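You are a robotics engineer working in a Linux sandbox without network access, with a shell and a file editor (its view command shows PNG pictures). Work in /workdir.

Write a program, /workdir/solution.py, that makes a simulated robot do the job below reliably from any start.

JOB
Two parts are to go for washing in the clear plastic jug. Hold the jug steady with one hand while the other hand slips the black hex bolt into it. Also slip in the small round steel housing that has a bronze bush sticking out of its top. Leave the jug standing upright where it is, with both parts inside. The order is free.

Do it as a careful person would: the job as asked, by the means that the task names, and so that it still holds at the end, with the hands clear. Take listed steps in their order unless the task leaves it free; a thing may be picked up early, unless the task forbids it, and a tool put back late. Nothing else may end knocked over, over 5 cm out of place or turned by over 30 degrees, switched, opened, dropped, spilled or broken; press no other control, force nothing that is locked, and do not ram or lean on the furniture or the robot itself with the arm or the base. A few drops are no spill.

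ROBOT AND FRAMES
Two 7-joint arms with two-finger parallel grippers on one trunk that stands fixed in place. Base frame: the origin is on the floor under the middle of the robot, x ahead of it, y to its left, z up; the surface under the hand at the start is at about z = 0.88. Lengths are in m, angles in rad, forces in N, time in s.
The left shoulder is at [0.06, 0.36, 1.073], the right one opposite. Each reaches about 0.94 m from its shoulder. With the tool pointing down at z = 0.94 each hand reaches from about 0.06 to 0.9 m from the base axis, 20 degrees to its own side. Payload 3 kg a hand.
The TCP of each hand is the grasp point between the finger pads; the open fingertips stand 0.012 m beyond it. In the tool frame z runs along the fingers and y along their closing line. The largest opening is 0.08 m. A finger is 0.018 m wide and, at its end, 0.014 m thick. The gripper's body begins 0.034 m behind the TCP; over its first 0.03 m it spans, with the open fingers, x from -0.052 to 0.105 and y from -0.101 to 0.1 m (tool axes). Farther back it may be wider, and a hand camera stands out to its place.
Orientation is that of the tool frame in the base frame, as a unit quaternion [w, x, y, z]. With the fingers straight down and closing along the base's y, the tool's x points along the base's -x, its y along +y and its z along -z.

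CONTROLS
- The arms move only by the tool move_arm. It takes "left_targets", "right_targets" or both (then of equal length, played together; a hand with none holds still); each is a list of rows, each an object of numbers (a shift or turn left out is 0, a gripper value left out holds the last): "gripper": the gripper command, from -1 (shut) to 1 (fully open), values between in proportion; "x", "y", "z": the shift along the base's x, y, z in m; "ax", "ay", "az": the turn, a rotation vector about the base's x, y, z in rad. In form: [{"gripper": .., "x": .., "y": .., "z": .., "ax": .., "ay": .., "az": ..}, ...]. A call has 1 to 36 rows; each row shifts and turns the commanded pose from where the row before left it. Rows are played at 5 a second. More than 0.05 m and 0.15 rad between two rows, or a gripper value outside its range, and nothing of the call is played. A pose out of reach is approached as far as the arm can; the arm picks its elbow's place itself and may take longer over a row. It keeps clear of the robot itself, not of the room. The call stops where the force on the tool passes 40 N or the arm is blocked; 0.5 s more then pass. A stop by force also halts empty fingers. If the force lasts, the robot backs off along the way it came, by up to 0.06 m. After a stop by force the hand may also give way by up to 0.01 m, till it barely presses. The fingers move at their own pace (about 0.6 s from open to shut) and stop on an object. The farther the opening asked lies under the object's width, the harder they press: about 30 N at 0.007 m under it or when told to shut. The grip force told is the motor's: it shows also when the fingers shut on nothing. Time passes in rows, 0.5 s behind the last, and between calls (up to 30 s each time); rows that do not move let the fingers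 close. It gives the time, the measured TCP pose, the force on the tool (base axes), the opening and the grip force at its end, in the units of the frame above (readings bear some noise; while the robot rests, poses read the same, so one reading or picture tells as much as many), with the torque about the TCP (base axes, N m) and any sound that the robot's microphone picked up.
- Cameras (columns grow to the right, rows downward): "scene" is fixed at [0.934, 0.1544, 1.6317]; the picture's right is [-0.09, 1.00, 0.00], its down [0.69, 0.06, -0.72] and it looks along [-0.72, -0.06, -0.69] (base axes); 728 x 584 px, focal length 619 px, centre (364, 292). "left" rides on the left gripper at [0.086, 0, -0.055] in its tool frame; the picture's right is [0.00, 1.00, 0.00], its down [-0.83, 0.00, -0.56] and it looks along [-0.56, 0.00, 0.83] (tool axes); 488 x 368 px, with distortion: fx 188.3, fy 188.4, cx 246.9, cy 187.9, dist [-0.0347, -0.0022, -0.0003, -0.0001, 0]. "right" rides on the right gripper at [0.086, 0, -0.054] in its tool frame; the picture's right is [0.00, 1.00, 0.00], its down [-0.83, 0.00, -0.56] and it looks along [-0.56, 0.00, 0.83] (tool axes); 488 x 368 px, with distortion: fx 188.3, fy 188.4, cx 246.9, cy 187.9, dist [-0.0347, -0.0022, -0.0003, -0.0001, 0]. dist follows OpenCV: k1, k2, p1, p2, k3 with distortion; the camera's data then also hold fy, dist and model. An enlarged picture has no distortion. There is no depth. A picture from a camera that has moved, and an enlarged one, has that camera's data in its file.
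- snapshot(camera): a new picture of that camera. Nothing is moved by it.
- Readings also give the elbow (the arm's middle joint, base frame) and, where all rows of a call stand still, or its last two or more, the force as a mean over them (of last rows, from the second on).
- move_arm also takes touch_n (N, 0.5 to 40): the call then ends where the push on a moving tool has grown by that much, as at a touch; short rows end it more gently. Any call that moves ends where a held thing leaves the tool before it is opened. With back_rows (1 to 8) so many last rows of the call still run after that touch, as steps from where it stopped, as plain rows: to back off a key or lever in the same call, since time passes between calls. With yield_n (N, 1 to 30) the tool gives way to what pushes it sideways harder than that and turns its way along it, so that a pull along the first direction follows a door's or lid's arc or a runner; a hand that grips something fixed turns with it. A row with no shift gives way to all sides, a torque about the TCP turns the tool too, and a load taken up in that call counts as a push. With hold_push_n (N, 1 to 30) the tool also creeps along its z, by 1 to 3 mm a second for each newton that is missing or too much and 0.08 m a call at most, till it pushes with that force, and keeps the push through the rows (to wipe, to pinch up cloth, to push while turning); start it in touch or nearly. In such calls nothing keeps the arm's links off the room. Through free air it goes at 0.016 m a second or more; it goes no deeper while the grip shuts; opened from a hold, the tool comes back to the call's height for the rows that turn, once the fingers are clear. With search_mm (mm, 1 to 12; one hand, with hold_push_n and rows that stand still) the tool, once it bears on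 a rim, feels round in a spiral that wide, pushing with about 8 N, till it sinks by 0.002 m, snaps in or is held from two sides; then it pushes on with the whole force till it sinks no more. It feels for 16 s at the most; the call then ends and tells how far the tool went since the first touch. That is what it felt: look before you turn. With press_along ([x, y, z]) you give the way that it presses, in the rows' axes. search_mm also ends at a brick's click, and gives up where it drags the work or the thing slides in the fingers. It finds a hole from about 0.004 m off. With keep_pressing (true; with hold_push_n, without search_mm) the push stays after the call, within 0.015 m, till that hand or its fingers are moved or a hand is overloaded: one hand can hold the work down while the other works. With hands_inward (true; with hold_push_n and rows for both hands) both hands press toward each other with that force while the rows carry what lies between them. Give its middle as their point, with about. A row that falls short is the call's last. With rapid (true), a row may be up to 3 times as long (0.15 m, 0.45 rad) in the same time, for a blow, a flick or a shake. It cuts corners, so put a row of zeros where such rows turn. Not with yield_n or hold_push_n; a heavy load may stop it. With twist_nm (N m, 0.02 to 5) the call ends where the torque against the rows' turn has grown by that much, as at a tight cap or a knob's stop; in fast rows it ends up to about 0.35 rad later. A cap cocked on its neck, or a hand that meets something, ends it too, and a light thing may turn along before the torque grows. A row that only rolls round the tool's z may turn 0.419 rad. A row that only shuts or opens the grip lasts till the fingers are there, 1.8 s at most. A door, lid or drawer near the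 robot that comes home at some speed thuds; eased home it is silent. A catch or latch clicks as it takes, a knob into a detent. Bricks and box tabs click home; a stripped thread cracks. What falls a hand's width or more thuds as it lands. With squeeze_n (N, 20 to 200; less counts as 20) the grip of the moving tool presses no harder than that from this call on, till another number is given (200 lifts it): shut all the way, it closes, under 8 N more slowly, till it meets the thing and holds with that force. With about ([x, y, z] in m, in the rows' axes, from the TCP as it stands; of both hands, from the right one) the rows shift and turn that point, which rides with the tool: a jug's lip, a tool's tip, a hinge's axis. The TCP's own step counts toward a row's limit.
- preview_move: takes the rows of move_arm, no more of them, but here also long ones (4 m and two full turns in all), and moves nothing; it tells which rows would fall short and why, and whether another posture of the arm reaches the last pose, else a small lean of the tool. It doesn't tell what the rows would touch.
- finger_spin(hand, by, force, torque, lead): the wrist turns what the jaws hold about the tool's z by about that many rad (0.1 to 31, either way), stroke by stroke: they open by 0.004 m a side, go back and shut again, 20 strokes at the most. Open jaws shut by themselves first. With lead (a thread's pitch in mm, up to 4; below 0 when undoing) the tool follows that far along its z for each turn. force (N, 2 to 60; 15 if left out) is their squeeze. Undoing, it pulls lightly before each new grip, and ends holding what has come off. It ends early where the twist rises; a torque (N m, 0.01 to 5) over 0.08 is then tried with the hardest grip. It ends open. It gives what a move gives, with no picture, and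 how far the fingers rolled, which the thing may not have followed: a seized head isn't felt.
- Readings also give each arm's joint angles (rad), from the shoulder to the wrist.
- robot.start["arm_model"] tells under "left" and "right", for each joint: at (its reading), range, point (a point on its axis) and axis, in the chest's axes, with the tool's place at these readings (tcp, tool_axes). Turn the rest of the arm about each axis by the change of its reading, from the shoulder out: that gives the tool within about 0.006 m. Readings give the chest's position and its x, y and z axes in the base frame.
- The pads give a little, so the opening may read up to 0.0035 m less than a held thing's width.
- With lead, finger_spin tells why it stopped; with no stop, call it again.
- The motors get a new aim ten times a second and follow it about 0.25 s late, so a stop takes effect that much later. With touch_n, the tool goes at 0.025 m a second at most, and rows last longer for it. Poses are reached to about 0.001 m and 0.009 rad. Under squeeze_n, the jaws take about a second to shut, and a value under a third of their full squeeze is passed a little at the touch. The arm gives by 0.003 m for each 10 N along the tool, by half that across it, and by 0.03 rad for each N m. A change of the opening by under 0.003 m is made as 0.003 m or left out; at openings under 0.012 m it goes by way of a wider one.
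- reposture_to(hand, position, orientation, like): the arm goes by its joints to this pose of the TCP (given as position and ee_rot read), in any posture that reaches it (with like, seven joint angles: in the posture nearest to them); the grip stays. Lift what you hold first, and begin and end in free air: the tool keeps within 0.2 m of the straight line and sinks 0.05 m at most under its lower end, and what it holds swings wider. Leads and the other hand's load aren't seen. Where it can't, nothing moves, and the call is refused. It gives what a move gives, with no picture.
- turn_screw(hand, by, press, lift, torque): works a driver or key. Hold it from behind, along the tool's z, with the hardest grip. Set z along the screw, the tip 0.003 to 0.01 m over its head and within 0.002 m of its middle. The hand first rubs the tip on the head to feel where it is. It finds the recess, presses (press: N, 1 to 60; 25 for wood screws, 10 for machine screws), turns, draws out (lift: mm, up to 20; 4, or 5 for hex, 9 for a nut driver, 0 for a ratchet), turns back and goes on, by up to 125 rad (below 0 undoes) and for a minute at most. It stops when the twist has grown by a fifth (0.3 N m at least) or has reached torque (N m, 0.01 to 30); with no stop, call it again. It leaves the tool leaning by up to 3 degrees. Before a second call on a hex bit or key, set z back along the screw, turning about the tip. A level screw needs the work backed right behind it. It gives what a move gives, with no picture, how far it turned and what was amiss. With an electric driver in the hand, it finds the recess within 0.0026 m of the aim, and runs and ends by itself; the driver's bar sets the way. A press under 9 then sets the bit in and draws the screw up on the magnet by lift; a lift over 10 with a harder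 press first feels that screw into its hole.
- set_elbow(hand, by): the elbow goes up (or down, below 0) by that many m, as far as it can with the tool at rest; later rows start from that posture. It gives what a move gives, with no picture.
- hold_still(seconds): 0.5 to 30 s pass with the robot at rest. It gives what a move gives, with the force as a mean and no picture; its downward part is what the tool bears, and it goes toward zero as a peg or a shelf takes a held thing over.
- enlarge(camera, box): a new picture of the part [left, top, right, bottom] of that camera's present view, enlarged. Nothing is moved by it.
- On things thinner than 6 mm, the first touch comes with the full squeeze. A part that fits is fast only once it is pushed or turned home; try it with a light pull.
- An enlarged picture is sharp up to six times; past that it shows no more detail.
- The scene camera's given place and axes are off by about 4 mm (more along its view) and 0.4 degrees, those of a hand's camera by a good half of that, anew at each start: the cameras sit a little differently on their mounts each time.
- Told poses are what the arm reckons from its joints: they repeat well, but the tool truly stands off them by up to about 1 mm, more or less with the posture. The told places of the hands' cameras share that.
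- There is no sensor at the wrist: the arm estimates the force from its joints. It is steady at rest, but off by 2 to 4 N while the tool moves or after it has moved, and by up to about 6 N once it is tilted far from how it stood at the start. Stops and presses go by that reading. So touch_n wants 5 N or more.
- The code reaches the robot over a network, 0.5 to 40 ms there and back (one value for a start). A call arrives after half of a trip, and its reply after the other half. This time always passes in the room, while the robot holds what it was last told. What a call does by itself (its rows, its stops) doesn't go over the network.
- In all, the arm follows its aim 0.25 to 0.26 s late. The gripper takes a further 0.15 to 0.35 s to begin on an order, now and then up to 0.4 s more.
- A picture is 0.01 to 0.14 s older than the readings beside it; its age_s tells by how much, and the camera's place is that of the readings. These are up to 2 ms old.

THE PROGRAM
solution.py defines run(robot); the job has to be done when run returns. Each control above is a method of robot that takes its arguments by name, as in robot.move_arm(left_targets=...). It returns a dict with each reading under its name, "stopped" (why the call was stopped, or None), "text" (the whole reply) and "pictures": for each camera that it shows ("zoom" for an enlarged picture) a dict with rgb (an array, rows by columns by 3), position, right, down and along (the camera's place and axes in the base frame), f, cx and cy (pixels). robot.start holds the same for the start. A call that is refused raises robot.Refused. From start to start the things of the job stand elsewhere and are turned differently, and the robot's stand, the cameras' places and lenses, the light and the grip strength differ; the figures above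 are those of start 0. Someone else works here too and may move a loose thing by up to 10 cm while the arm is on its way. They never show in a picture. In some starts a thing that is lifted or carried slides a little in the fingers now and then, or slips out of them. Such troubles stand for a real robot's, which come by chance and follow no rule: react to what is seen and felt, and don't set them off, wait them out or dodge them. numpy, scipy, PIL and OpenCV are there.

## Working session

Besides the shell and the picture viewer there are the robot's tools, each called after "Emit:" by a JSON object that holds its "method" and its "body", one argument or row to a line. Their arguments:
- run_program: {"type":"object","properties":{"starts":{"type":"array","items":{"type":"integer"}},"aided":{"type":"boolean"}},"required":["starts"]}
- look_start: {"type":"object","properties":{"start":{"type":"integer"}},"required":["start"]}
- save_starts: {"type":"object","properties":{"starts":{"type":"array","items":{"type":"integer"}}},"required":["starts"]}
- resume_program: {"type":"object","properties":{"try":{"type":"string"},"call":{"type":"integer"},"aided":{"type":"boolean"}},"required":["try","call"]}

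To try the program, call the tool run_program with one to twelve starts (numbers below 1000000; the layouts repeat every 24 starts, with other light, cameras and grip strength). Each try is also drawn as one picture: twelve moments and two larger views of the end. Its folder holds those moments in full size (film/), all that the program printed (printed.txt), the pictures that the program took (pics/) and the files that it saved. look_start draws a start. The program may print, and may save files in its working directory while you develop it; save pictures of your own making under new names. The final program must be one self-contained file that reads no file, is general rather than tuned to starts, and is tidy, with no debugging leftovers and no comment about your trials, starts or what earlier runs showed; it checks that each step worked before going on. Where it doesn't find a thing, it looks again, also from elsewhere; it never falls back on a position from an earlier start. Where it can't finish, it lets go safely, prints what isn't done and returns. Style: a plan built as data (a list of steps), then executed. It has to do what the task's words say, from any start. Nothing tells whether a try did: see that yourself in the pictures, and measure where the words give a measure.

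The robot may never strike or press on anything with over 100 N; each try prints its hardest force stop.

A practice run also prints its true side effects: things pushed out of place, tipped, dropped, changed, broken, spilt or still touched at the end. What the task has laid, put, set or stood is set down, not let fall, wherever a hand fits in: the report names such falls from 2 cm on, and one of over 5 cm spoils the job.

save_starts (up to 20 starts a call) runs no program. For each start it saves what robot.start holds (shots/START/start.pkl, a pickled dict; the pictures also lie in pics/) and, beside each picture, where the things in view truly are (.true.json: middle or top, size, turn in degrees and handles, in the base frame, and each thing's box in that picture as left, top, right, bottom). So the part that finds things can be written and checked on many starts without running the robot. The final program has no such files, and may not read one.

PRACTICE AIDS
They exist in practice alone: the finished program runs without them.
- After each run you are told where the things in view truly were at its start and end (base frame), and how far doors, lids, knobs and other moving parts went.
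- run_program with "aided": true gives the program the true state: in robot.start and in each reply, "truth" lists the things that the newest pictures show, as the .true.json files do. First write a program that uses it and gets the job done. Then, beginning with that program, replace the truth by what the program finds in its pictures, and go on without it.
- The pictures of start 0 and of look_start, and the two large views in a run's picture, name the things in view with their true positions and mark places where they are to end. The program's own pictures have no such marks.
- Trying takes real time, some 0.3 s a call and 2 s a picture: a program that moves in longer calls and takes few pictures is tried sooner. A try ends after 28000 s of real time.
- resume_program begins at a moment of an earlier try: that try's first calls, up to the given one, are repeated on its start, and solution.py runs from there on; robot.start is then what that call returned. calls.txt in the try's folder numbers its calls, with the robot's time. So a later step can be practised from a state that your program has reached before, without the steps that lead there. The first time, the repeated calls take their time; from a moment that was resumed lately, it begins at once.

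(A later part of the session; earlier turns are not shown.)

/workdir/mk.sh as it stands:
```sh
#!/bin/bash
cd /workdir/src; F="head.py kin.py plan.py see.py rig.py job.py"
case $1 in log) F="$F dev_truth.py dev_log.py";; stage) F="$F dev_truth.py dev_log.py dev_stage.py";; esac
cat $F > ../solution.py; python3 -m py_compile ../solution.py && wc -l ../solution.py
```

```bash
cd /workdir; ./mk.sh; grep "jug\|slip_in\|!" runs/025_start126/log.txt | grep -v confirm | cut -c1-130 | tail -22; echo; grep -B3 "Planning anew" runs/025_start142/log.txt | cut -c1-420
```

```text
1786 ../solution.py
[0s c0] find ['jug', 'housing', 'bolt']
      truth measuring jug [0.717, -0.114, 0.952] -14.0 0 after hold_still
      see jug scene d0.95 0.76 err 4 0 off 5 at [ 0.707 -0.111  0.88 ] [ 0.97 -0.25  0.  ] c5
      see jug left d0.62 0.65 err 3 0 off 5 at [ 0.701 -0.107  0.88 ] [ 0.97 -0.25  0.  ] c6
      see jug right d0.50 0.68 err 3 1 off 5 at [ 0.7   -0.108  0.88 ] [ 0.97 -0.25  0.  ] c7
     ['stand_by', 'hold', 'pick', 'slip_in', 'pick', 'slip_in'] 4.1s cpu
      see jug right d0.37 0.67 err 2 1 off 3 at [ 0.701 -0.112  0.88 ] [ 0.97 -0.25  0.  ] c17
      see jug right d0.29 0.58 err 2 0 off 2 at [ 0.703 -0.113  0.88 ] [ 0.97 -0.24  0.  ] c21
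[39s c22] take right jug pos[ 0.784 -0.133  1.013] z[-0.15  0.46 -0.88] w0.022 c1.6
      truth measuring jug [0.716, -0.126, 0.953] -6.0 0 after move_arm
      ! move_arm call 34 stopped in row 3 (left hand): the held thing left the tool; the commanded pose is now the measured one Fa
      ! move_arm call 36 stopped in row 1 (left hand): the force on the tool changed by as much as was asked; the commanded pose n
     ['pick', 'slip_in', 'pick', 'slip_in'] 3.8s cpu
[90s c54] slip_in left
      see jug drop d0.26 0.50 err 1 0 off 12 at [ 0.701 -0.124  0.88 ] [ 0.99 -0.11  0.  ] c61
[120s c76] slip_in left
      see jug drop d0.25 0.53 err 1 1 off 2 at [ 0.7   -0.125  0.88 ] [ 1.  -0.1  0. ] c81
      see jug scene d0.96 0.75 err 4 1 off 1 at [ 0.705 -0.126  0.88 ] [ 1.   -0.08  0.  ] c93
The housing is in the jug.
The bolt is in the jug.

     width 0.048 44.4
[63s c34] slip_in left
      see jug drop d0.27 0.50 err 2 1 off 2 at [ 0.507 -0.12   0.88 ] [1.   0.08 0.  ] c38
Planning anew: the left hand did not get into the jug.
```

```bash
cd /workdir; cmp solution.py good_024.txt && echo "final build in place"
```

```text
final build in place
```

Emit:
{"method": "run_program", "body": {
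  "starts": [130,131,132,133,134,135,136,137]
}}

```text
start 130: the program ran to its end; ended at 116 s after 76 calls; force stops 0; side effects: none; picture: runs/026_start130/film.png
truly, at the start (base frame, m): measuring jug middle [0.749, -0.186, 0.952], turned -160.0 degrees; hex bolt middle [0.662, 0.002, 0.888], turned 89.0 degrees; bush housing middle [0.506, 0.026, 0.895], turned -111.0 degrees; lock washer middle [0.617, 0.161, 0.883], turned 147.0 degrees; lock washer middle [0.617, 0.133, 0.883], turned 178.0 degrees; oil brush middle [0.52, -0.412, 0.884], turned -98.0 degrees; lock washer middle [0.615, 0.103, 0.883], turned -142.0 degrees; left bronze bush middle [0.506, 0.026, 0.913], slid to 0.0 (shut 0.0, open 0.016); lock washer middle [0.614, 0.069, 0.883], turned 75.0 degrees; long shaft key middle [0.624, 0.348, 0.893], turned 89.0 degrees; scouring sponge middle [0.65, -0.325, 0.896]; lock washer middle [0.614, 0.037, 0.883], turned 22.0 degrees; back-up plate middle [0.772, 0.239, 0.887], turned 90.0 degrees; lock washer middle [0.612, 0.007, 0.883], turned -35.0 degrees; oil pot middle [0.51, -0.59, 0.917], turned 90.0 degrees
truly, at the end (base frame, m): measuring jug middle [0.749, -0.186, 0.952], turned -160.0 degrees; hex bolt middle [0.804, -0.181, 0.917], turned -88.0 degrees; bush housing middle [0.762, -0.178, 0.899], turned -81.0 degrees; scouring sponge middle [0.65, -0.325, 0.896]; lock washer middle [0.614, 0.037, 0.883], turned 22.0 degrees; lock washer middle [0.614, 0.069, 0.883], turned 75.0 degrees; lock washer middle [0.612, 0.007, 0.883], turned -35.0 degrees; lock washer middle [0.615, 0.103, 0.883], turned -142.0 degrees; oil brush middle [0.52, -0.412, 0.884], turned -98.0 degrees; lock washer middle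 [0.617, 0.133, 0.883], turned 178.0 degrees; lock washer middle [0.617, 0.161, 0.883], turned 147.0 degrees; retaining ring middle [0.796, 0.046, 0.881], turned 90.0 degrees; red shop rag middle [0.682, -0.497, 0.883], its own corners [[0.754, -0.586, 0.883], [0.77, -0.429, 0.883], [0.614, -0.412, 0.886], [0.598, -0.568, 0.883]], 100% lying open; oil pot middle [0.51, -0.59, 0.917], turned 90.0 degrees; left bronze bush middle [0.762, -0.178, 0.917], slid to 0.0 (shut 0.0, open 0.016); back-up plate middle [0.772, 0.239, 0.887], turned 90.0 degrees
truly, parts that move: left bronze bush slides from 0 (shut) to 16 (open) mm: 0 at the start, 0 to 0 on the way, 0 at the end
The housing is in the jug.
The bolt is in the jug.

start 131: the program ran to its end; ended at 198 s after 113 calls; force stops 0; side effects: none; picture: runs/026_start131/film.png
truly, at the start (base frame, m): measuring jug middle [0.701, -0.114, 0.952], turned 150.0 degrees; hex bolt middle [0.562, 0.052, 0.888], turned 89.0 degrees; bush housing middle [0.385, 0.173, 0.895], turned -109.0 degrees; scouring sponge middle [0.55, -0.275, 0.896]; red shop rag middle [0.582, -0.447, 0.883], its own corners [[0.654, -0.536, 0.883], [0.67, -0.379, 0.883], [0.514, -0.362, 0.886], [0.498, -0.518, 0.883]], 100% lying open; lock washer middle [0.517, 0.211, 0.883], turned 147.0 degrees; lock washer middle [0.517, 0.183, 0.883], turned 178.0 degrees; left bronze bush middle [0.385, 0.173, 0.913], slid to 0.0 (shut 0.0, open 0.016); oil brush middle [0.42, -0.362, 0.884], turned -98.0 degrees; long shaft key middle [0.524, 0.398, 0.893], turned 89.0 degrees; lock washer middle [0.515, 0.153, 0.883], turned -142.0 degrees; back-up plate middle [0.672, 0.289, 0.887], turned 90.0 degrees; check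 scale middle [0.862, -0.38, 0.914], turned 90.0 degrees; lock washer middle [0.514, 0.119, 0.883], turned 75.0 degrees; lock washer middle [0.514, 0.087, 0.883], turned 22.0 degrees
truly, at the end (base frame, m): measuring jug middle [0.7, -0.113, 0.952], turned 149.0 degrees; hex bolt middle [0.717, -0.151, 0.892], turned -74.0 degrees; bush housing middle [0.707, -0.111, 0.899], turned -90.0 degrees; red shop rag middle [0.582, -0.447, 0.883], its own corners [[0.654, -0.536, 0.883], [0.67, -0.379, 0.883], [0.514, -0.362, 0.886], [0.498, -0.518, 0.883]], 100% lying open; retaining ring middle [0.696, 0.096, 0.881], turned 90.0 degrees; lock washer middle [0.515, 0.153, 0.883], turned -142.0 degrees; lock washer middle [0.517, 0.183, 0.883], turned 178.0 degrees; back-up plate middle [0.672, 0.289, 0.887], turned 90.0 degrees; ink pad middle [0.72, -0.58, 0.888], turned 180.0 degrees; lock washer middle [0.514, 0.119, 0.883], turned 75.0 degrees; lock washer middle [0.517, 0.211, 0.883], turned 147.0 degrees; lock washer middle [0.514, 0.087, 0.883], turned 22.0 degrees; lock washer middle [0.512, 0.057, 0.883], turned -35.0 degrees; check scale middle [0.862, -0.38, 0.914], turned 90.0 degrees; scouring sponge middle [0.55, -0.275, 0.896]; heater yoke middle [0.814, -0.79, 1.095], turned to 0.0 degrees (shut 0.0, open 110.0)
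truly, parts that move: left bronze bush slides from 0 (shut) to 16 (open) mm: 0 at the start, 0 to 0 on the way, 0 at the end; scale tare key slides from 0 (shut) to 2 (open) mm: -0 at the start, -0 to -0 on the way, -0 at the end; scale power key slides from 0 (shut) to 2 (open) mm: -0 at the start, -0 to -0 on the way, -0 at the end; heater yoke turns from 0 (shut) to 110 (open) degrees: 0 at the start, 0 to 0 on the way, 0 at the end
Planning anew: the housing has slipped from the left hand.
Planning anew: the housing has slipped from the left hand.
The housing is in the jug.
The bolt is in the jug.

start 132: the program ran to its end; ended at 177 s after 107 calls; force stops 0; side effects: none; picture: runs/026_start132/film.png
truly, at the start (base frame, m): measuring jug middle [0.743, -0.164, 0.952], turned -179.0 degrees; hex bolt middle [0.612, 0.002, 0.888], turned 89.0 degrees; bush housing middle [0.587, -0.161, 0.895], turned -130.0 degrees; lock washer middle [0.567, 0.161, 0.883], turned 147.0 degrees; lock washer middle [0.567, 0.133, 0.883], turned 178.0 degrees; lock washer middle [0.565, 0.103, 0.883], turned -142.0 degrees; lock washer middle [0.564, 0.069, 0.883], turned 75.0 degrees; lock washer middle [0.564, 0.037, 0.883], turned 22.0 degrees; back-up plate middle [0.722, 0.239, 0.887], turned 90.0 degrees; lock washer middle [0.562, 0.007, 0.883], turned -35.0 degrees; long shaft key middle [0.574, 0.348, 0.893], turned 89.0 degrees; retaining ring middle [0.746, 0.046, 0.881], turned 90.0 degrees
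truly, at the end (base frame, m): measuring jug middle [0.743, -0.167, 0.952], turned -177.0 degrees; hex bolt middle [0.763, -0.17, 0.936], turned 59.0 degrees; bush housing middle [0.757, -0.168, 0.899], turned 171.0 degrees; lock washer middle [0.564, 0.037, 0.883], turned 22.0 degrees; lock washer middle [0.564, 0.069, 0.883], turned 75.0 degrees; lock washer middle [0.562, 0.007, 0.883], turned -35.0 degrees; red shop rag middle [0.632, -0.497, 0.883], its own corners [[0.704, -0.586, 0.883], [0.72, -0.429, 0.883], [0.564, -0.412, 0.886], [0.548, -0.568, 0.883]], 100% lying open; lock washer middle [0.565, 0.103, 0.883], turned -142.0 degrees; lock washer middle [0.567, 0.133, 0.883], turned 178.0 degrees; scouring sponge middle [0.6, -0.325, 0.896]; lock washer middle [0.567, 0.161, 0.883], turned 147.0 degrees; oil brush middle [0.47, -0.412, 0.884], turned -98.0 degrees; oil pot middle [0.46, -0.59, 0.917], turned 90.0 degrees; retaining ring middle [0.746, 0.046, 0.881], turned 90.0 degrees; ink pad middle [0.77, -0.63, 0.888], turned 180.0 degrees; check scale middle [0.912, -0.43, 0.914], turned 90.0 degrees
truly, parts that move: left bronze bush slides from 0 (shut) to 16 (open) mm: 0 at the start, 0 to 0 on the way, 0 at the end; degreaser spray trigger turns from 0 (shut) to 20 (open) degrees: -0 at the start, -0 to -0 on the way, -0 at the end; scale tare key slides from 0 (shut) to 2 (open) mm: -0 at the start, -0 to -0 on the way, -0 at the end
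The housing is in the jug.
The bolt is in the jug.

start 133: the program ran to its end; ended at 188 s after 117 calls; force stops 0; side effects: none; picture: runs/026_start133/film.png
truly, at the start (base frame, m): measuring jug middle [0.751, -0.2, 0.952], turned -176.0 degrees; hex bolt middle [0.562, 0.002, 0.888], turned 89.0 degrees; bush housing middle [0.394, 0.212, 0.895], turned -22.0 degrees; scouring sponge middle [0.55, -0.325, 0.896]; left bronze bush middle [0.394, 0.212, 0.913], slid to 0.0 (shut 0.0, open 0.016); lock washer middle [0.517, 0.134, 0.883], turned 178.0 degrees; lock washer middle [0.517, 0.162, 0.883], turned 147.0 degrees; oil brush middle [0.42, -0.412, 0.884], turned -98.0 degrees; lock washer middle [0.515, 0.103, 0.883], turned -142.0 degrees; lock washer middle [0.514, 0.069, 0.883], turned 75.0 degrees; lock washer middle [0.514, 0.037, 0.883], turned 22.0 degrees; lock washer middle [0.512, 0.007, 0.883], turned -35.0 degrees
truly, at the end (base frame, m): measuring jug middle [0.751, -0.201, 0.952], turned -176.0 degrees; hex bolt middle [0.8, -0.221, 0.918], turned 61.0 degrees; bush housing middle [0.769, -0.2, 0.899], turned -66.0 degrees; lock washer middle [0.514, 0.037, 0.883], turned 22.0 degrees; lock washer middle [0.514, 0.069, 0.883], turned 75.0 degrees; lock washer middle [0.512, 0.007, 0.883], turned -35.0 degrees; red shop rag middle [0.582, -0.497, 0.883], its own corners [[0.655, -0.586, 0.883], [0.67, -0.429, 0.883], [0.514, -0.411, 0.886], [0.498, -0.567, 0.883]], 100% lying open; lock washer middle [0.515, 0.103, 0.883], turned -142.0 degrees; lock washer middle [0.517, 0.134, 0.883], turned 178.0 degrees; scouring sponge middle [0.55, -0.325, 0.896]; lock washer middle [0.517, 0.162, 0.883],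 turned 147.0 degrees; retaining ring middle [0.696, 0.046, 0.881], turned 90.0 degrees; check scale middle [0.863, -0.43, 0.914], turned 90.0 degrees; ink pad middle [0.72, -0.629, 0.888], turned -180.0 degrees; back-up plate middle [0.672, 0.239, 0.887], turned 90.0 degrees; oil brush middle [0.42, -0.412, 0.884], turned -98.0 degrees
truly, parts that move: left bronze bush slides from 0 (shut) to 16 (open) mm: 0 at the start, 0 to 0 on the way, 0 at the end; scale tare key slides from 0 (shut) to 2 (open) mm: -0 at the start, -0 to -0 on the way, -0 at the end; scale power key slides from 0 (shut) to 2 (open) mm: -0 at the start, -0 to -0 on the way, -0 at the end
Planning anew: the right hand does not see the housing in its place.
The housing is in the jug.
The bolt is in the jug.

start 134: the program ran to its end; ended at 155 s after 92 calls; force stops 0; side effects: none; picture: runs/026_start134/film.png
truly, at the start (base frame, m): measuring jug middle [0.525, -0.086, 0.952], turned 42.0 degrees; hex bolt middle [0.612, 0.052, 0.888], turned 89.0 degrees; bush housing middle [0.395, 0.17, 0.895], turned 27.0 degrees; scouring sponge middle [0.6, -0.275, 0.896]; lock washer middle [0.567, 0.211, 0.883], turned 147.0 degrees; lock washer middle [0.567, 0.183, 0.883], turned 178.0 degrees; lock washer middle [0.565, 0.153, 0.883], turned -142.0 degrees; back-up plate middle [0.722, 0.289, 0.887], turned 90.0 degrees; lock washer middle [0.564, 0.119, 0.883], turned 75.0 degrees; long shaft key middle [0.574, 0.398, 0.893], turned 89.0 degrees; oil brush middle [0.47, -0.362, 0.884], turned -98.0 degrees; left bronze bush middle [0.395, 0.17, 0.913], slid to 0.0 (shut 0.0, open 0.016); lock washer middle [0.564, 0.087, 0.883], turned 22.0 degrees
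truly, at the end (base frame, m): measuring jug middle [0.525, -0.085, 0.952], turned 43.0 degrees; hex bolt middle [0.52, -0.063, 0.9], turned -102.0 degrees; bush housing middle [0.513, -0.093, 0.899], turned -18.0 degrees; left bronze bush middle [0.513, -0.093, 0.917], slid to 0.0 (shut 0.0, open 0.016); scouring sponge middle [0.6, -0.275, 0.896]; lock washer middle [0.565, 0.153, 0.883], turned -142.0 degrees; lock washer middle [0.567, 0.183, 0.883], turned 178.0 degrees; lock washer middle [0.564, 0.119, 0.883], turned 75.0 degrees; lock washer middle [0.567, 0.211, 0.883], turned 147.0 degrees; lock washer middle [0.564, 0.087, 0.883], turned 22.0 degrees; oil brush middle [0.47, -0.362, 0.884], turned -98.0 degrees; retaining ring middle [0.746, 0.096, 0.881], turned 90.0 degrees; lock washer middle [0.562, 0.057, 0.883], turned -35.0 degrees; back-up plate middle [0.722, 0.289, 0.887], turned 90.0 degrees; long shaft key middle [0.574, 0.398, 0.893], turned 89.0 degrees; red shop rag middle [0.632, -0.447, 0.883], its own corners [[0.704, -0.536, 0.883], [0.72, -0.379, 0.883], [0.564, -0.362, 0.886], [0.548, -0.518, 0.883]], 100% lying open
truly, parts that move: left bronze bush slides from 0 (shut) to 16 (open) mm: 0 at the start, 0 to 0 on the way, 0 at the end
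The housing is in the jug.
The bolt is in the jug.

start 135: the program ran to its end; ended at 201 s after 115 calls; force stops 0; side effects: none; picture: runs/026_start135/film.png
truly, at the start (base frame, m): measuring jug middle [0.715, -0.119, 0.952], turned 159.0 degrees; hex bolt middle [0.562, 0.052, 0.888], turned 89.0 degrees; bush housing middle [0.379, 0.183, 0.895], turned 97.0 degrees; left bronze bush middle [0.379, 0.183, 0.913], slid to 0.0 (shut 0.0, open 0.016); lock washer middle [0.517, 0.183, 0.883], turned 178.0 degrees; lock washer middle [0.517, 0.211, 0.883], turned 147.0 degrees; lock washer middle [0.515, 0.153, 0.883], turned -142.0 degrees; lock washer middle [0.514, 0.119, 0.883], turned 75.0 degrees; lock washer middle [0.514, 0.087, 0.883], turned 22.0 degrees; lock washer middle [0.512, 0.057, 0.883], turned -35.0 degrees; scouring sponge middle [0.55, -0.275, 0.896]; back-up plate middle [0.672, 0.289, 0.887], turned 90.0 degrees; long shaft key middle [0.524, 0.398, 0.893], turned 89.0 degrees; retaining ring middle [0.696, 0.096, 0.881], turned 90.0 degrees; oil brush middle [0.42, -0.362, 0.884], turned -98.0 degrees; red shop rag middle [0.582, -0.447, 0.883], its own corners [[0.654, -0.536, 0.883], [0.67, -0.379, 0.883], [0.514, -0.362, 0.886], [0.498, -0.518, 0.883]], 100% lying open
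truly, at the end (base frame, m): measuring jug middle [0.716, -0.119, 0.952], turned 160.0 degrees; hex bolt middle [0.757, -0.14, 0.892], turned -36.0 degrees; bush housing middle [0.726, -0.114, 0.899], turned 23.0 degrees; scouring sponge middle [0.55, -0.275, 0.896]; left bronze bush middle [0.726, -0.114, 0.917], slid to 0.0 (shut 0.0, open 0.016); retaining ring middle [0.696, 0.096, 0.881], turned 90.0 degrees; lock washer middle [0.515, 0.153, 0.883], turned -142.0 degrees; lock washer middle [0.517, 0.183, 0.883], turned 178.0 degrees; back-up plate middle [0.672, 0.289, 0.887], turned 90.0 degrees; lock washer middle [0.514, 0.119, 0.883], turned 75.0 degrees; lock washer middle [0.517, 0.211, 0.883], turned 147.0 degrees; lock washer middle [0.514, 0.087, 0.883], turned 22.0 degrees; lock washer middle [0.512, 0.057, 0.883], turned -35.0 degrees; check scale middle [0.862, -0.38, 0.914], turned 90.0 degrees; red shop rag middle [0.582, -0.447, 0.883], its own corners [[0.654, -0.536, 0.883], [0.67, -0.379, 0.883], [0.514, -0.362, 0.886], [0.498, -0.518, 0.883]], 100% lying open; oil brush middle [0.42, -0.362, 0.884], turned -98.0 degrees
truly, parts that move: left bronze bush slides from 0 (shut) to 16 (open) mm: 0 at the start, 0 to 0 on the way, 0 at the end; scale power key slides from 0 (shut) to 2 (open) mm: -0 at the start, -0 to -0 on the way, -0 at the end
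Planning anew: the right hand could not get past the other.
Planning anew: the housing has slipped from the right hand.
The housing is in the jug.
The bolt is in the jug.

start 136: the program ran to its end; ended at 113 s after 72 calls; force stops 0; side effects: none; picture: runs/026_start136/film.png
truly, at the start (base frame, m): measuring jug middle [0.659, -0.068, 0.952], turned -7.0 degrees; hex bolt middle [0.662, 0.102, 0.888], turned 89.0 degrees; bush housing middle [0.451, 0.005, 0.895], turned -137.0 degrees; lock washer middle [0.617, 0.261, 0.883], turned 147.0 degrees; lock washer middle [0.617, 0.233, 0.883], turned 178.0 degrees; lock washer middle [0.615, 0.203, 0.883], turned -142.0 degrees; lock washer middle [0.614, 0.169, 0.883], turned 75.0 degrees; lock washer middle [0.614, 0.137, 0.883], turned 22.0 degrees; lock washer middle [0.612, 0.107, 0.883], turned -35.0 degrees; long shaft key middle [0.624, 0.448, 0.893], turned 89.0 degrees; left bronze bush middle [0.451, 0.005, 0.913], slid to 0.0 (shut 0.0, open 0.016); scouring sponge middle [0.65, -0.225, 0.896]; oil brush middle [0.52, -0.312, 0.884], turned -98.0 degrees; back-up plate middle [0.772, 0.339, 0.887], turned 90.0 degrees
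truly, at the end (base frame, m): measuring jug middle [0.659, -0.071, 0.952], turned -3.0 degrees; hex bolt middle [0.655, -0.109, 0.917], turned -42.0 degrees; bush housing middle [0.647, -0.071, 0.899], turned -122.0 degrees; scouring sponge middle [0.65, -0.225, 0.896]; lock washer middle [0.614, 0.137, 0.883], turned 22.0 degrees; lock washer middle [0.614, 0.169, 0.883], turned 75.0 degrees; lock washer middle [0.612, 0.107, 0.883], turned -35.0 degrees; lock washer middle [0.615, 0.203, 0.883], turned -142.0 degrees; left bronze bush middle [0.647, -0.071, 0.917], slid to 0.0 (shut 0.0, open 0.016); lock washer middle [0.617, 0.233, 0.883], turned 178.0 degrees; lock washer middle [0.617, 0.261, 0.883], turned 147.0 degrees; oil brush middle [0.52, -0.312, 0.884], turned -98.0 degrees; red shop rag middle [0.682, -0.397, 0.883], its own corners [[0.754, -0.486, 0.883], [0.77, -0.329, 0.883], [0.614, -0.312, 0.886], [0.598, -0.468, 0.883]], 100% lying open; oil pot middle [0.51, -0.49, 0.917], turned 90.0 degrees; retaining ring middle [0.796, 0.146, 0.881], turned 90.0 degrees
truly, parts that move: left bronze bush slides from 0 (shut) to 16 (open) mm: 0 at the start, 0 to 0 on the way, 0 at the end
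The housing is in the jug.
The bolt is in the jug.

start 137: the program ran to its end; ended at 113 s after 69 calls; force stops 0; side effects: none; picture: runs/026_start137/film.png
truly, at the start (base frame, m): measuring jug middle [0.636, -0.086, 0.952], turned -175.0 degrees; hex bolt middle [0.662, 0.102, 0.888], turned 89.0 degrees; bush housing middle [0.65, 0.042, 0.895], turned -176.0 degrees; scouring sponge middle [0.65, -0.225, 0.896]; oil brush middle [0.52, -0.312, 0.884], turned -98.0 degrees; red shop rag middle [0.682, -0.397, 0.883], its own corners [[0.754, -0.486, 0.883], [0.77, -0.329, 0.883], [0.614, -0.311, 0.886], [0.598, -0.467, 0.883]], 100% lying open
truly, at the end (base frame, m): measuring jug middle [0.636, -0.086, 0.952], turned -175.0 degrees; hex bolt middle [0.648, -0.089, 0.936], turned 135.0 degrees; bush housing middle [0.648, -0.087, 0.899], turned 169.0 degrees; lock washer middle [0.614, 0.137, 0.883], turned 22.0 degrees; lock washer middle [0.614, 0.169, 0.883], turned 75.0 degrees; lock washer middle [0.612, 0.108, 0.883], turned -35.0 degrees; lock washer middle [0.614, 0.203, 0.883], turned -142.0 degrees; oil brush middle [0.52, -0.312, 0.884], turned -98.0 degrees; lock washer middle [0.617, 0.234, 0.883], turned 178.0 degrees; lock washer middle [0.617, 0.262, 0.883], turned 147.0 degrees; scouring sponge middle [0.65, -0.225, 0.896]; retaining ring middle [0.796, 0.146, 0.881], turned 90.0 degrees; left bronze bush middle [0.648, -0.087, 0.917], slid to 0.0 (shut 0.0, open 0.016); oil pot middle [0.51, -0.49, 0.917], turned 90.0 degrees; back-up plate middle [0.772, 0.339, 0.887], turned 90.0 degrees; red shop rag middle [0.682, -0.397, 0.883], its own corners [[0.754, -0.486, 0.883], [0.77, -0.329, 0.883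], [0.614, -0.311, 0.886], [0.598, -0.467, 0.883]], 100% lying open
truly, parts that move: left bronze bush slides from 0 (shut) to 16 (open) mm: 0 at the start, 0 to 0 on the way, 0 at the end
The housing is in the jug.
The bolt is in the jug.
```

Emit:
{"method": "run_program", "body": {
  "starts": [138,139,140,141,143,144,145,147]
}}

```text
start 138: the program ran to its end; ended at 207 s after 123 calls; force stops 0; side effects: none; picture: runs/027_start138/film.png
truly, at the start (base frame, m): measuring jug middle [0.766, -0.12, 0.952], turned 175.0 degrees; hex bolt middle [0.662, 0.052, 0.888], turned 89.0 degrees; bush housing middle [0.502, -0.113, 0.895], turned 13.0 degrees; scouring sponge middle [0.65, -0.275, 0.896]; oil brush middle [0.52, -0.362, 0.884], turned -98.0 degrees; left bronze bush middle [0.502, -0.113, 0.913], slid to 0.0 (shut 0.0, open 0.016); red shop rag middle [0.682, -0.447, 0.883], its own corners [[0.755, -0.536, 0.883], [0.77, -0.379, 0.883], [0.614, -0.361, 0.886], [0.598, -0.517, 0.883]], 100% lying open; oil pot middle [0.51, -0.54, 0.917], turned 90.0 degrees; lock washer middle [0.617, 0.184, 0.883], turned 178.0 degrees; lock washer middle [0.617, 0.212, 0.883], turned 147.0 degrees; lock washer middle [0.614, 0.153, 0.883], turned -142.0 degrees; lock washer middle [0.614, 0.119, 0.883], turned 75.0 degrees
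truly, at the end (base frame, m): measuring jug middle [0.766, -0.121, 0.952], turned 174.0 degrees; hex bolt middle [0.8, -0.095, 0.896], turned 105.0 degrees; bush housing middle [0.782, -0.129, 0.899], turned 58.0 degrees; scouring sponge middle [0.65, -0.275, 0.896]; lock washer middle [0.617, 0.212, 0.883], turned 147.0 degrees; lock washer middle [0.617, 0.184, 0.883], turned 178.0 degrees; lock washer middle [0.614, 0.153, 0.883], turned -142.0 degrees; red shop rag middle [0.682, -0.447, 0.883], its own corners [[0.755, -0.536, 0.883], [0.77, -0.379, 0.883], [0.614, -0.361, 0.886], [0.598, -0.517, 0.883]], 100% lying open; oil brush middle [0.52, -0.362, 0.884], turned -98.0 degrees; long shaft key middle [0.624, 0.398, 0.893], turned 89.0 degrees; back-up plate middle [0.772, 0.289, 0.887], turned 90.0 degrees; lock washer middle [0.614, 0.119, 0.883], turned 75.0 degrees; lock washer middle [0.614, 0.087, 0.883], turned 22.0 degrees; oil pot middle [0.51, -0.54, 0.917], turned 90.0 degrees; lock washer middle [0.612, 0.058, 0.883], turned -35.0 degrees; left bronze bush middle [0.782, -0.129, 0.917], slid to 0.0 (shut 0.0, open 0.016)
truly, parts that move: left bronze bush slides from 0 (shut) to 16 (open) mm: 0 at the start, 0 to 0 on the way, 0 at the end
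Planning anew: the right hand does not see the housing in its place.
The housing is in the jug.
The bolt is in the jug.

start 139: the program ran to its end; ended at 197 s after 111 calls; force stops 0; side effects: none; picture: runs/027_start139/film.png
truly, at the start (base frame, m): measuring jug middle [0.501, -0.093, 0.952], turned 124.0 degrees; hex bolt middle [0.662, 0.052, 0.888], turned 89.0 degrees; bush housing middle [0.457, 0.086, 0.895], turned 152.0 degrees; lock washer middle [0.617, 0.184, 0.883], turned 178.0 degrees; lock washer middle [0.617, 0.212, 0.883], turned 147.0 degrees; lock washer middle [0.614, 0.153, 0.883], turned -142.0 degrees; lock washer middle [0.614, 0.119, 0.883], turned 75.0 degrees; left bronze bush middle [0.457, 0.086, 0.913], slid to 0.0 (shut 0.0, open 0.016); lock washer middle [0.614, 0.087, 0.883], turned 22.0 degrees; lock washer middle [0.612, 0.058, 0.883], turned -35.0 degrees; scouring sponge middle [0.65, -0.275, 0.896]; long shaft key middle [0.624, 0.398, 0.893], turned 89.0 degrees; back-up plate middle [0.772, 0.289, 0.887], turned 90.0 degrees; oil brush middle [0.52, -0.362, 0.884], turned -98.0 degrees; retaining ring middle [0.796, 0.096, 0.881], turned 90.0 degrees
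truly, at the end (base frame, m): measuring jug middle [0.478, -0.099, 0.952], turned 106.0 degrees; hex bolt middle [0.486, -0.111, 0.936], turned 61.0 degrees; bush housing middle [0.482, -0.111, 0.899], turned 127.0 degrees; oil brush middle [0.52, -0.362, 0.884], turned -98.0 degrees; scouring sponge middle [0.65, -0.275, 0.896]; lock washer middle [0.614, 0.153, 0.883], turned -142.0 degrees; lock washer middle [0.614, 0.119, 0.883], turned 75.0 degrees; oil pot middle [0.51, -0.54, 0.917], turned 90.0 degrees; lock washer middle [0.617, 0.184, 0.883], turned 178.0 degrees; lock washer middle [0.614, 0.087, 0.883], turned 22.0 degrees; lock washer middle [0.617, 0.212, 0.883], turned 147.0 degrees; red shop rag middle [0.682, -0.447, 0.883], its own corners [[0.755, -0.536, 0.883], [0.77, -0.379, 0.883], [0.614, -0.361, 0.886], [0.598, -0.517, 0.883]], 100% lying open; lock washer middle [0.612, 0.058, 0.883], turned -35.0 degrees; degreaser spray trigger middle [0.49, -0.709, 1.06], turned to -0.0 degrees (shut 0.0, open 20.0); left bronze bush middle [0.482, -0.111, 0.917], slid to 0.0 (shut 0.0, open 0.016); degreaser spray middle [0.5, -0.68, 0.992], turned 70.0 degrees
truly, parts that move: left bronze bush slides from 0 (shut) to 16 (open) mm: 0 at the start, 0 to 0 on the way, 0 at the end; degreaser spray trigger turns from 0 (shut) to 20 (open) degrees: -0 at the start, -0 to -0 on the way, -0 at the end
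Planning anew: the right hand does not see the housing in its place.
Planning anew: the housing has slipped from the right hand.
The housing is in the jug.
The bolt is in the jug.

start 140: the program ran to its end; ended at 155 s after 91 calls; force stops 0; side effects: none; picture: runs/027_start140/film.png
truly, at the start (base frame, m): measuring jug middle [0.513, -0.172, 0.952], turned -4.0 degrees; hex bolt middle [0.612, 0.002, 0.888], turned 89.0 degrees; bush housing middle [0.477, 0.225, 0.895], turned -30.0 degrees; left bronze bush middle [0.477, 0.225, 0.913], slid to 0.0 (shut 0.0, open 0.016); lock washer middle [0.567, 0.161, 0.883], turned 147.0 degrees; long shaft key middle [0.574, 0.348, 0.893], turned 89.0 degrees; lock washer middle [0.567, 0.133, 0.883], turned 178.0 degrees; lock washer middle [0.565, 0.103, 0.883], turned -142.0 degrees; lock washer middle [0.564, 0.069, 0.883], turned 75.0 degrees; back-up plate middle [0.722, 0.239, 0.887], turned 90.0 degrees; scouring sponge middle [0.6, -0.325, 0.896]; lock washer middle [0.564, 0.037, 0.883], turned 22.0 degrees; oil brush middle [0.47, -0.412, 0.884], turned -98.0 degrees; lock washer middle [0.562, 0.007, 0.883], turned -35.0 degrees
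truly, at the end (base frame, m): measuring jug middle [0.513, -0.175, 0.952], turned -1.0 degrees; hex bolt middle [0.524, -0.202, 0.935], turned 60.0 degrees; bush housing middle [0.5, -0.168, 0.899], turned -87.0 degrees; scouring sponge middle [0.6, -0.325, 0.896]; lock washer middle [0.564, 0.037, 0.883], turned 22.0 degrees; lock washer middle [0.564, 0.069, 0.883], turned 75.0 degrees; lock washer middle [0.562, 0.007, 0.883], turned -35.0 degrees; lock washer middle [0.565, 0.103, 0.883], turned -142.0 degrees; lock washer middle [0.567, 0.133, 0.883], turned 178.0 degrees; lock washer middle [0.567, 0.161, 0.883], turned 147.0 degrees; red shop rag middle [0.632, -0.497, 0.883], its own corners [[0.704, -0.586, 0.883], [0.72, -0.429, 0.883], [0.564, -0.412, 0.886], [0.548, -0.568, 0.883]], 100% lying open; left bronze bush middle [0.5, -0.168, 0.917], slid to 0.0 (shut 0.0, open 0.016); oil brush middle [0.47, -0.412, 0.884], turned -98.0 degrees; retaining ring middle [0.746, 0.046, 0.881], turned 90.0 degrees; check scale middle [0.912, -0.43, 0.914], turned 90.0 degrees; back-up plate middle [0.722, 0.239, 0.887], turned 90.0 degrees
truly, parts that move: left bronze bush slides from 0 (shut) to 16 (open) mm: 0 at the start, 0 to 0 on the way, 0 at the end
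Planning anew: the housing has slipped from the left hand.
The housing is in the jug.
The bolt is in the jug.

start 141: the program ran to its end; ended at 121 s after 70 calls; force stops 0; side effects: none; picture: runs/027_start141/film.png
truly, at the start (base frame, m): measuring jug middle [0.45, -0.122, 0.952], turned 102.0 degrees; hex bolt middle [0.562, 0.052, 0.888], turned 89.0 degrees; bush housing middle [0.413, 0.191, 0.895], turned -7.0 degrees; scouring sponge middle [0.55, -0.275, 0.896]; oil brush middle [0.42, -0.362, 0.884], turned -98.0 degrees; back-up plate middle [0.672, 0.289, 0.887], turned 90.0 degrees; lock washer middle [0.517, 0.211, 0.883], turned 147.0 degrees; left bronze bush middle [0.413, 0.191, 0.913], slid to 0.0 (shut 0.0, open 0.016); lock washer middle [0.517, 0.183, 0.883], turned 178.0 degrees; long shaft key middle [0.524, 0.398, 0.893], turned 89.0 degrees; lock washer middle [0.515, 0.153, 0.883], turned -142.0 degrees; red shop rag middle [0.582, -0.447, 0.883], its own corners [[0.654, -0.536, 0.883], [0.67, -0.379, 0.883], [0.514, -0.362, 0.886], [0.498, -0.518, 0.883]], 100% lying open; lock washer middle [0.514, 0.119, 0.883], turned 75.0 degrees
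truly, at the end (base frame, m): measuring jug middle [0.45, -0.123, 0.952], turned 102.0 degrees; hex bolt middle [0.448, -0.131, 0.936], turned 46.0 degrees; bush housing middle [0.446, -0.132, 0.899], turned -37.0 degrees; scouring sponge middle [0.55, -0.275, 0.896]; lock washer middle [0.515, 0.153, 0.883], turned -142.0 degrees; lock washer middle [0.514, 0.119, 0.883], turned 75.0 degrees; lock washer middle [0.517, 0.183, 0.883], turned 178.0 degrees; lock washer middle [0.517, 0.211, 0.883], turned 147.0 degrees; lock washer middle [0.514, 0.087, 0.883], turned 22.0 degrees; lock washer middle [0.512, 0.057, 0.883], turned -35.0 degrees; left bronze bush middle [0.446, -0.132, 0.917], slid to 0.0 (shut 0.0, open 0.016); check scale middle [0.862, -0.38, 0.914], turned 90.0 degrees; red shop rag middle [0.582, -0.447, 0.883], its own corners [[0.654, -0.536, 0.883], [0.67, -0.379, 0.883], [0.514, -0.362, 0.886], [0.498, -0.518, 0.883]], 100% lying open; retaining ring middle [0.696, 0.096, 0.881], turned 90.0 degrees; back-up plate middle [0.672, 0.289, 0.887], turned 90.0 degrees; long shaft key middle [0.524, 0.398, 0.893], turned 89.0 degrees
truly, parts that move: left bronze bush slides from 0 (shut) to 16 (open) mm: 0 at the start, 0 to 0 on the way, 0 at the end
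The housing is in the jug.
The bolt is in the jug.

start 143: the program ran to its end; ended at 172 s after 99 calls; force stops 0; side effects: none; picture: runs/027_start143/film.png
truly, at the start (base frame, m): measuring jug middle [0.79, -0.221, 0.952], turned -5.0 degrees; hex bolt middle [0.612, 0.002, 0.888], turned 89.0 degrees; bush housing middle [0.402, 0.096, 0.895], turned -37.0 degrees; left bronze bush middle [0.402, 0.096, 0.913], slid to 0.0 (shut 0.0, open 0.016); lock washer middle [0.567, 0.133, 0.883], turned 178.0 degrees; lock washer middle [0.565, 0.103, 0.883], turned -142.0 degrees; lock washer middle [0.567, 0.161, 0.883], turned 147.0 degrees; lock washer middle [0.564, 0.069, 0.883], turned 75.0 degrees; lock washer middle [0.564, 0.037, 0.883], turned 22.0 degrees; lock washer middle [0.562, 0.007, 0.883], turned -35.0 degrees; scouring sponge middle [0.6, -0.325, 0.896]; oil brush middle [0.47, -0.412, 0.884], turned -98.0 degrees; back-up plate middle [0.722, 0.239, 0.887], turned 90.0 degrees; long shaft key middle [0.574, 0.348, 0.893], turned 89.0 degrees; retaining ring middle [0.746, 0.046, 0.881], turned 90.0 degrees
truly, at the end (base frame, m): measuring jug middle [0.788, -0.22, 0.952], turned -4.0 degrees; hex bolt middle [0.778, -0.26, 0.917], turned 7.0 degrees; bush housing middle [0.774, -0.221, 0.899], turned 98.0 degrees; red shop rag middle [0.632, -0.497, 0.883], its own corners [[0.704, -0.586, 0.883], [0.72, -0.429, 0.883], [0.564, -0.412, 0.886], [0.548, -0.568, 0.883]], 100% lying open; lock washer middle [0.564, 0.037, 0.883], turned 22.0 degrees; lock washer middle [0.564, 0.069, 0.883], turned 75.0 degrees; scouring sponge middle [0.6, -0.325, 0.896]; lock washer middle [0.562, 0.007, 0.883], turned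 -35.0 degrees; lock washer middle [0.565, 0.103, 0.883], turned -142.0 degrees; retaining ring middle [0.746, 0.046, 0.881], turned 90.0 degrees; lock washer middle [0.567, 0.133, 0.883], turned 178.0 degrees; lock washer middle [0.567, 0.161, 0.883], turned 147.0 degrees; oil brush middle [0.47, -0.412, 0.884], turned -98.0 degrees; oil pot middle [0.46, -0.59, 0.917], turned 90.0 degrees; back-up plate middle [0.722, 0.239, 0.887], turned 90.0 degrees; ink pad middle [0.77, -0.63, 0.888], turned 180.0 degrees
truly, parts that move: left bronze bush slides from 0 (shut) to 16 (open) mm: 0 at the start, 0 to 0 on the way, 0 at the end; scale tare key slides from 0 (shut) to 2 (open) mm: -0 at the start, -0 to -0 on the way, -0 at the end; scale power key slides from 0 (shut) to 2 (open) mm: -0 at the start, -0 to -0 on the way, -0 at the end
The housing is in the jug.
The bolt is in the jug.

start 144: the program ran to its end; ended at 152 s after 87 calls; force stops 0; side effects: none; picture: runs/027_start144/film.png
truly, at the start (base frame, m): measuring jug middle [0.415, 0.005, 0.952], turned -175.0 degrees; hex bolt middle [0.562, 0.102, 0.888], turned 89.0 degrees; bush housing middle [0.371, 0.277, 0.895], turned -12.0 degrees; left bronze bush middle [0.371, 0.277, 0.913], slid to 0.0 (shut 0.0, open 0.016); long shaft key middle [0.524, 0.448, 0.893], turned 89.0 degrees; lock washer middle [0.517, 0.261, 0.883], turned 147.0 degrees; lock washer middle [0.517, 0.233, 0.883], turned 178.0 degrees; lock washer middle [0.515, 0.203, 0.883], turned -142.0 degrees; scouring sponge middle [0.55, -0.225, 0.896]
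truly, at the end (base frame, m): measuring jug middle [0.415, 0.005, 0.952], turned -174.0 degrees; hex bolt middle [0.423, 0.012, 0.937], turned 73.0 degrees; bush housing middle [0.431, 0.005, 0.899], turned -17.0 degrees; scouring sponge middle [0.55, -0.225, 0.896]; lock washer middle [0.517, 0.261, 0.883], turned 147.0 degrees; lock washer middle [0.517, 0.233, 0.883], turned 178.0 degrees; left bronze bush middle [0.431, 0.005, 0.917], slid to 0.0 (shut 0.0, open 0.016); lock washer middle [0.515, 0.203, 0.883], turned -142.0 degrees; lock washer middle [0.514, 0.169, 0.883], turned 75.0 degrees; lock washer middle [0.514, 0.137, 0.883], turned 22.0 degrees; lock washer middle [0.512, 0.107, 0.883], turned -35.0 degrees; oil brush middle [0.42, -0.312, 0.884], turned -98.0 degrees; long shaft key middle [0.524, 0.448, 0.893], turned 89.0 degrees; back-up plate middle [0.672, 0.339, 0.887], turned 90.0 degrees; retaining ring middle [0.696, 0.146, 0.881], turned 90.0 degrees; red shop rag middle [0.582, -0.397, 0.883], its own corners [[0.654, -0.486, 0.883], [0.67, -0.329, 0.883], [0.514, -0.312, 0.886], [0.498, -0.468, 0.883]], 100% lying open
truly, parts that move: left bronze bush slides from 0 (shut) to 16 (open) mm: 0 at the start, 0 to 0 on the way, 0 at the end
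Planning anew: the right hand does not see the housing in its place.
The housing is in the jug.
The bolt is in the jug.

start 145: the program ran to its end; ended at 125 s after 76 calls; force stops 0; side effects: none; picture: runs/027_start145/film.png
truly, at the start (base frame, m): measuring jug middle [0.767, -0.138, 0.952], turned -160.0 degrees; hex bolt middle [0.562, 0.052, 0.888], turned 89.0 degrees; bush housing middle [0.408, 0.183, 0.895], turned 135.0 degrees; left bronze bush middle [0.408, 0.183, 0.913], slid to 0.0 (shut 0.0, open 0.016); scouring sponge middle [0.55, -0.275, 0.896]; lock washer middle [0.517, 0.211, 0.883], turned 147.0 degrees; lock washer middle [0.517, 0.183, 0.883], turned 178.0 degrees; lock washer middle [0.515, 0.153, 0.883], turned -142.0 degrees; lock washer middle [0.514, 0.119, 0.883], turned 75.0 degrees; long shaft key middle [0.524, 0.398, 0.893], turned 89.0 degrees; lock washer middle [0.514, 0.087, 0.883], turned 22.0 degrees; lock washer middle [0.512, 0.057, 0.883], turned -35.0 degrees; back-up plate middle [0.672, 0.289, 0.887], turned 90.0 degrees; oil brush middle [0.42, -0.362, 0.884], turned -98.0 degrees
truly, at the end (base frame, m): measuring jug middle [0.768, -0.138, 0.952], turned -160.0 degrees; hex bolt middle [0.795, -0.096, 0.918], turned -136.0 degrees; bush housing middle [0.78, -0.135, 0.899], turned -132.0 degrees; scouring sponge middle [0.55, -0.275, 0.896]; retaining ring middle [0.696, 0.096, 0.881], turned 90.0 degrees; red shop rag middle [0.582, -0.447, 0.883], its own corners [[0.654, -0.536, 0.883], [0.67, -0.379, 0.883], [0.514, -0.362, 0.886], [0.498, -0.518, 0.883]], 100% lying open; lock washer middle [0.512, 0.057, 0.883], turned -35.0 degrees; lock washer middle [0.514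, 0.087, 0.883], turned 22.0 degrees; oil brush middle [0.42, -0.362, 0.884], turned -98.0 degrees; lock washer middle [0.514, 0.119, 0.883], turned 75.0 degrees; lock washer middle [0.515, 0.153, 0.883], turned -142.0 degrees; left bronze bush middle [0.78, -0.135, 0.917], slid to 0.0 (shut 0.0, open 0.016); lock washer middle [0.517, 0.183, 0.883], turned 178.0 degrees; oil pot middle [0.41, -0.54, 0.917], turned 90.0 degrees; lock washer middle [0.517, 0.211, 0.883], turned 147.0 degrees; back-up plate middle [0.672, 0.289, 0.887], turned 90.0 degrees
truly, parts that move: left bronze bush slides from 0 (shut) to 16 (open) mm: 0 at the start, 0 to 0 on the way, 0 at the end; scale tare key slides from 0 (shut) to 2 (open) mm: -0 at the start, -0 to -0 on the way, -0 at the end; scale power key slides from 0 (shut) to 2 (open) mm: -0 at the start, -0 to -0 on the way, -0 at the end
The housing is in the jug.
The bolt is in the jug.

start 147: the program ran to its end; ended at 127 s after 75 calls; force stops 1, the hardest at 40 N; side effects: none; picture: runs/027_start147/film.png
truly, at the start (base frame, m): measuring jug middle [0.669, -0.044, 0.952], turned 17.0 degrees; hex bolt middle [0.612, 0.102, 0.888], turned 89.0 degrees; bush housing middle [0.428, 0.266, 0.895], turned -170.0 degrees; left bronze bush middle [0.428, 0.266, 0.913], slid to 0.0 (shut 0.0, open 0.016)
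truly, at the end (base frame, m): measuring jug middle [0.669, -0.045, 0.952], turned 16.0 degrees; hex bolt middle [0.624, -0.038, 0.897], turned -20.0 degrees; bush housing middle [0.662, -0.04, 0.899], turned -155.0 degrees; red shop rag middle [0.632, -0.397, 0.883], its own corners [[0.704, -0.486, 0.883], [0.72, -0.329, 0.883], [0.564, -0.312, 0.886], [0.548, -0.468, 0.883]], 100% lying open; lock washer middle [0.564, 0.137, 0.883], turned 22.0 degrees; lock washer middle [0.564, 0.169, 0.883], turned 75.0 degrees; lock washer middle [0.562, 0.107, 0.883], turned -35.0 degrees; lock washer middle [0.565, 0.203, 0.883], turned -142.0 degrees; retaining ring middle [0.746, 0.146, 0.881], turned 90.0 degrees; lock washer middle [0.567, 0.233, 0.883], turned 178.0 degrees; left bronze bush middle [0.662, -0.04, 0.917], slid to 0.0 (shut 0.0, open 0.016); degreaser spray middle [0.45, -0.63, 0.992], turned 70.0 degrees; oil pot middle [0.46, -0.49, 0.917], turned 90.0 degrees; lock washer middle [0.567, 0.261, 0.883], turned 147.0 degrees; ink pad middle [0.77, -0.53, 0.888], turned 180.0 degrees; heater yoke middle [0.864, -0.74, 1.095], turned to 0.0 degrees (shut 0.0, open 110.0)
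truly, parts that move: left bronze bush slides from 0 (shut) to 16 (open) mm: 0 at the start, 0 to 0 on the way, 0 at the end; heater yoke turns from 0 (shut) to 110 (open) degrees: 0 at the start, 0 to 0 on the way, 0 at the end
The housing is in the jug.
The bolt is in the jug.
```

```bash
cd /workdir && cmp solution.py good_024.txt && echo same && ls runs | tail -30 && cat mk.sh && wc -l src/*
```

```text
same
022_start123
023_start109
023_start118
023_start123
024_start124
024_start125
024_start126
024_start127
024_start128
024_start129
024_start142
024_start146
025_start126
025_start142
026_start130
026_start131
026_start132
026_start133
026_start134
026_start135
026_start136
026_start137
027_start138
027_start139
027_start140
027_start141
027_start143
027_start144
027_start145
027_start147
#!/bin/bash
cd /workdir/src; F="head.py kin.py plan.py see.py rig.py job.py"
case $1 in log) F="$F dev_truth.py dev_log.py";; stage) F="$F dev_truth.py dev_log.py dev_stage.py";; esac
cat $F > ../solution.py; python3 -m py_compile ../solution.py && wc -l ../solution.py
    63 src/dev_log.py
    38 src/dev_stage.py
    15 src/dev_truth.py
    48 src/explib.py
    46 src/head.py
   401 src/job.py
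   293 src/kin.py
   132 src/kin_old.py
   511 src/plan.py
   180 src/rig.py
   355 src/see.py
  2082 total
```

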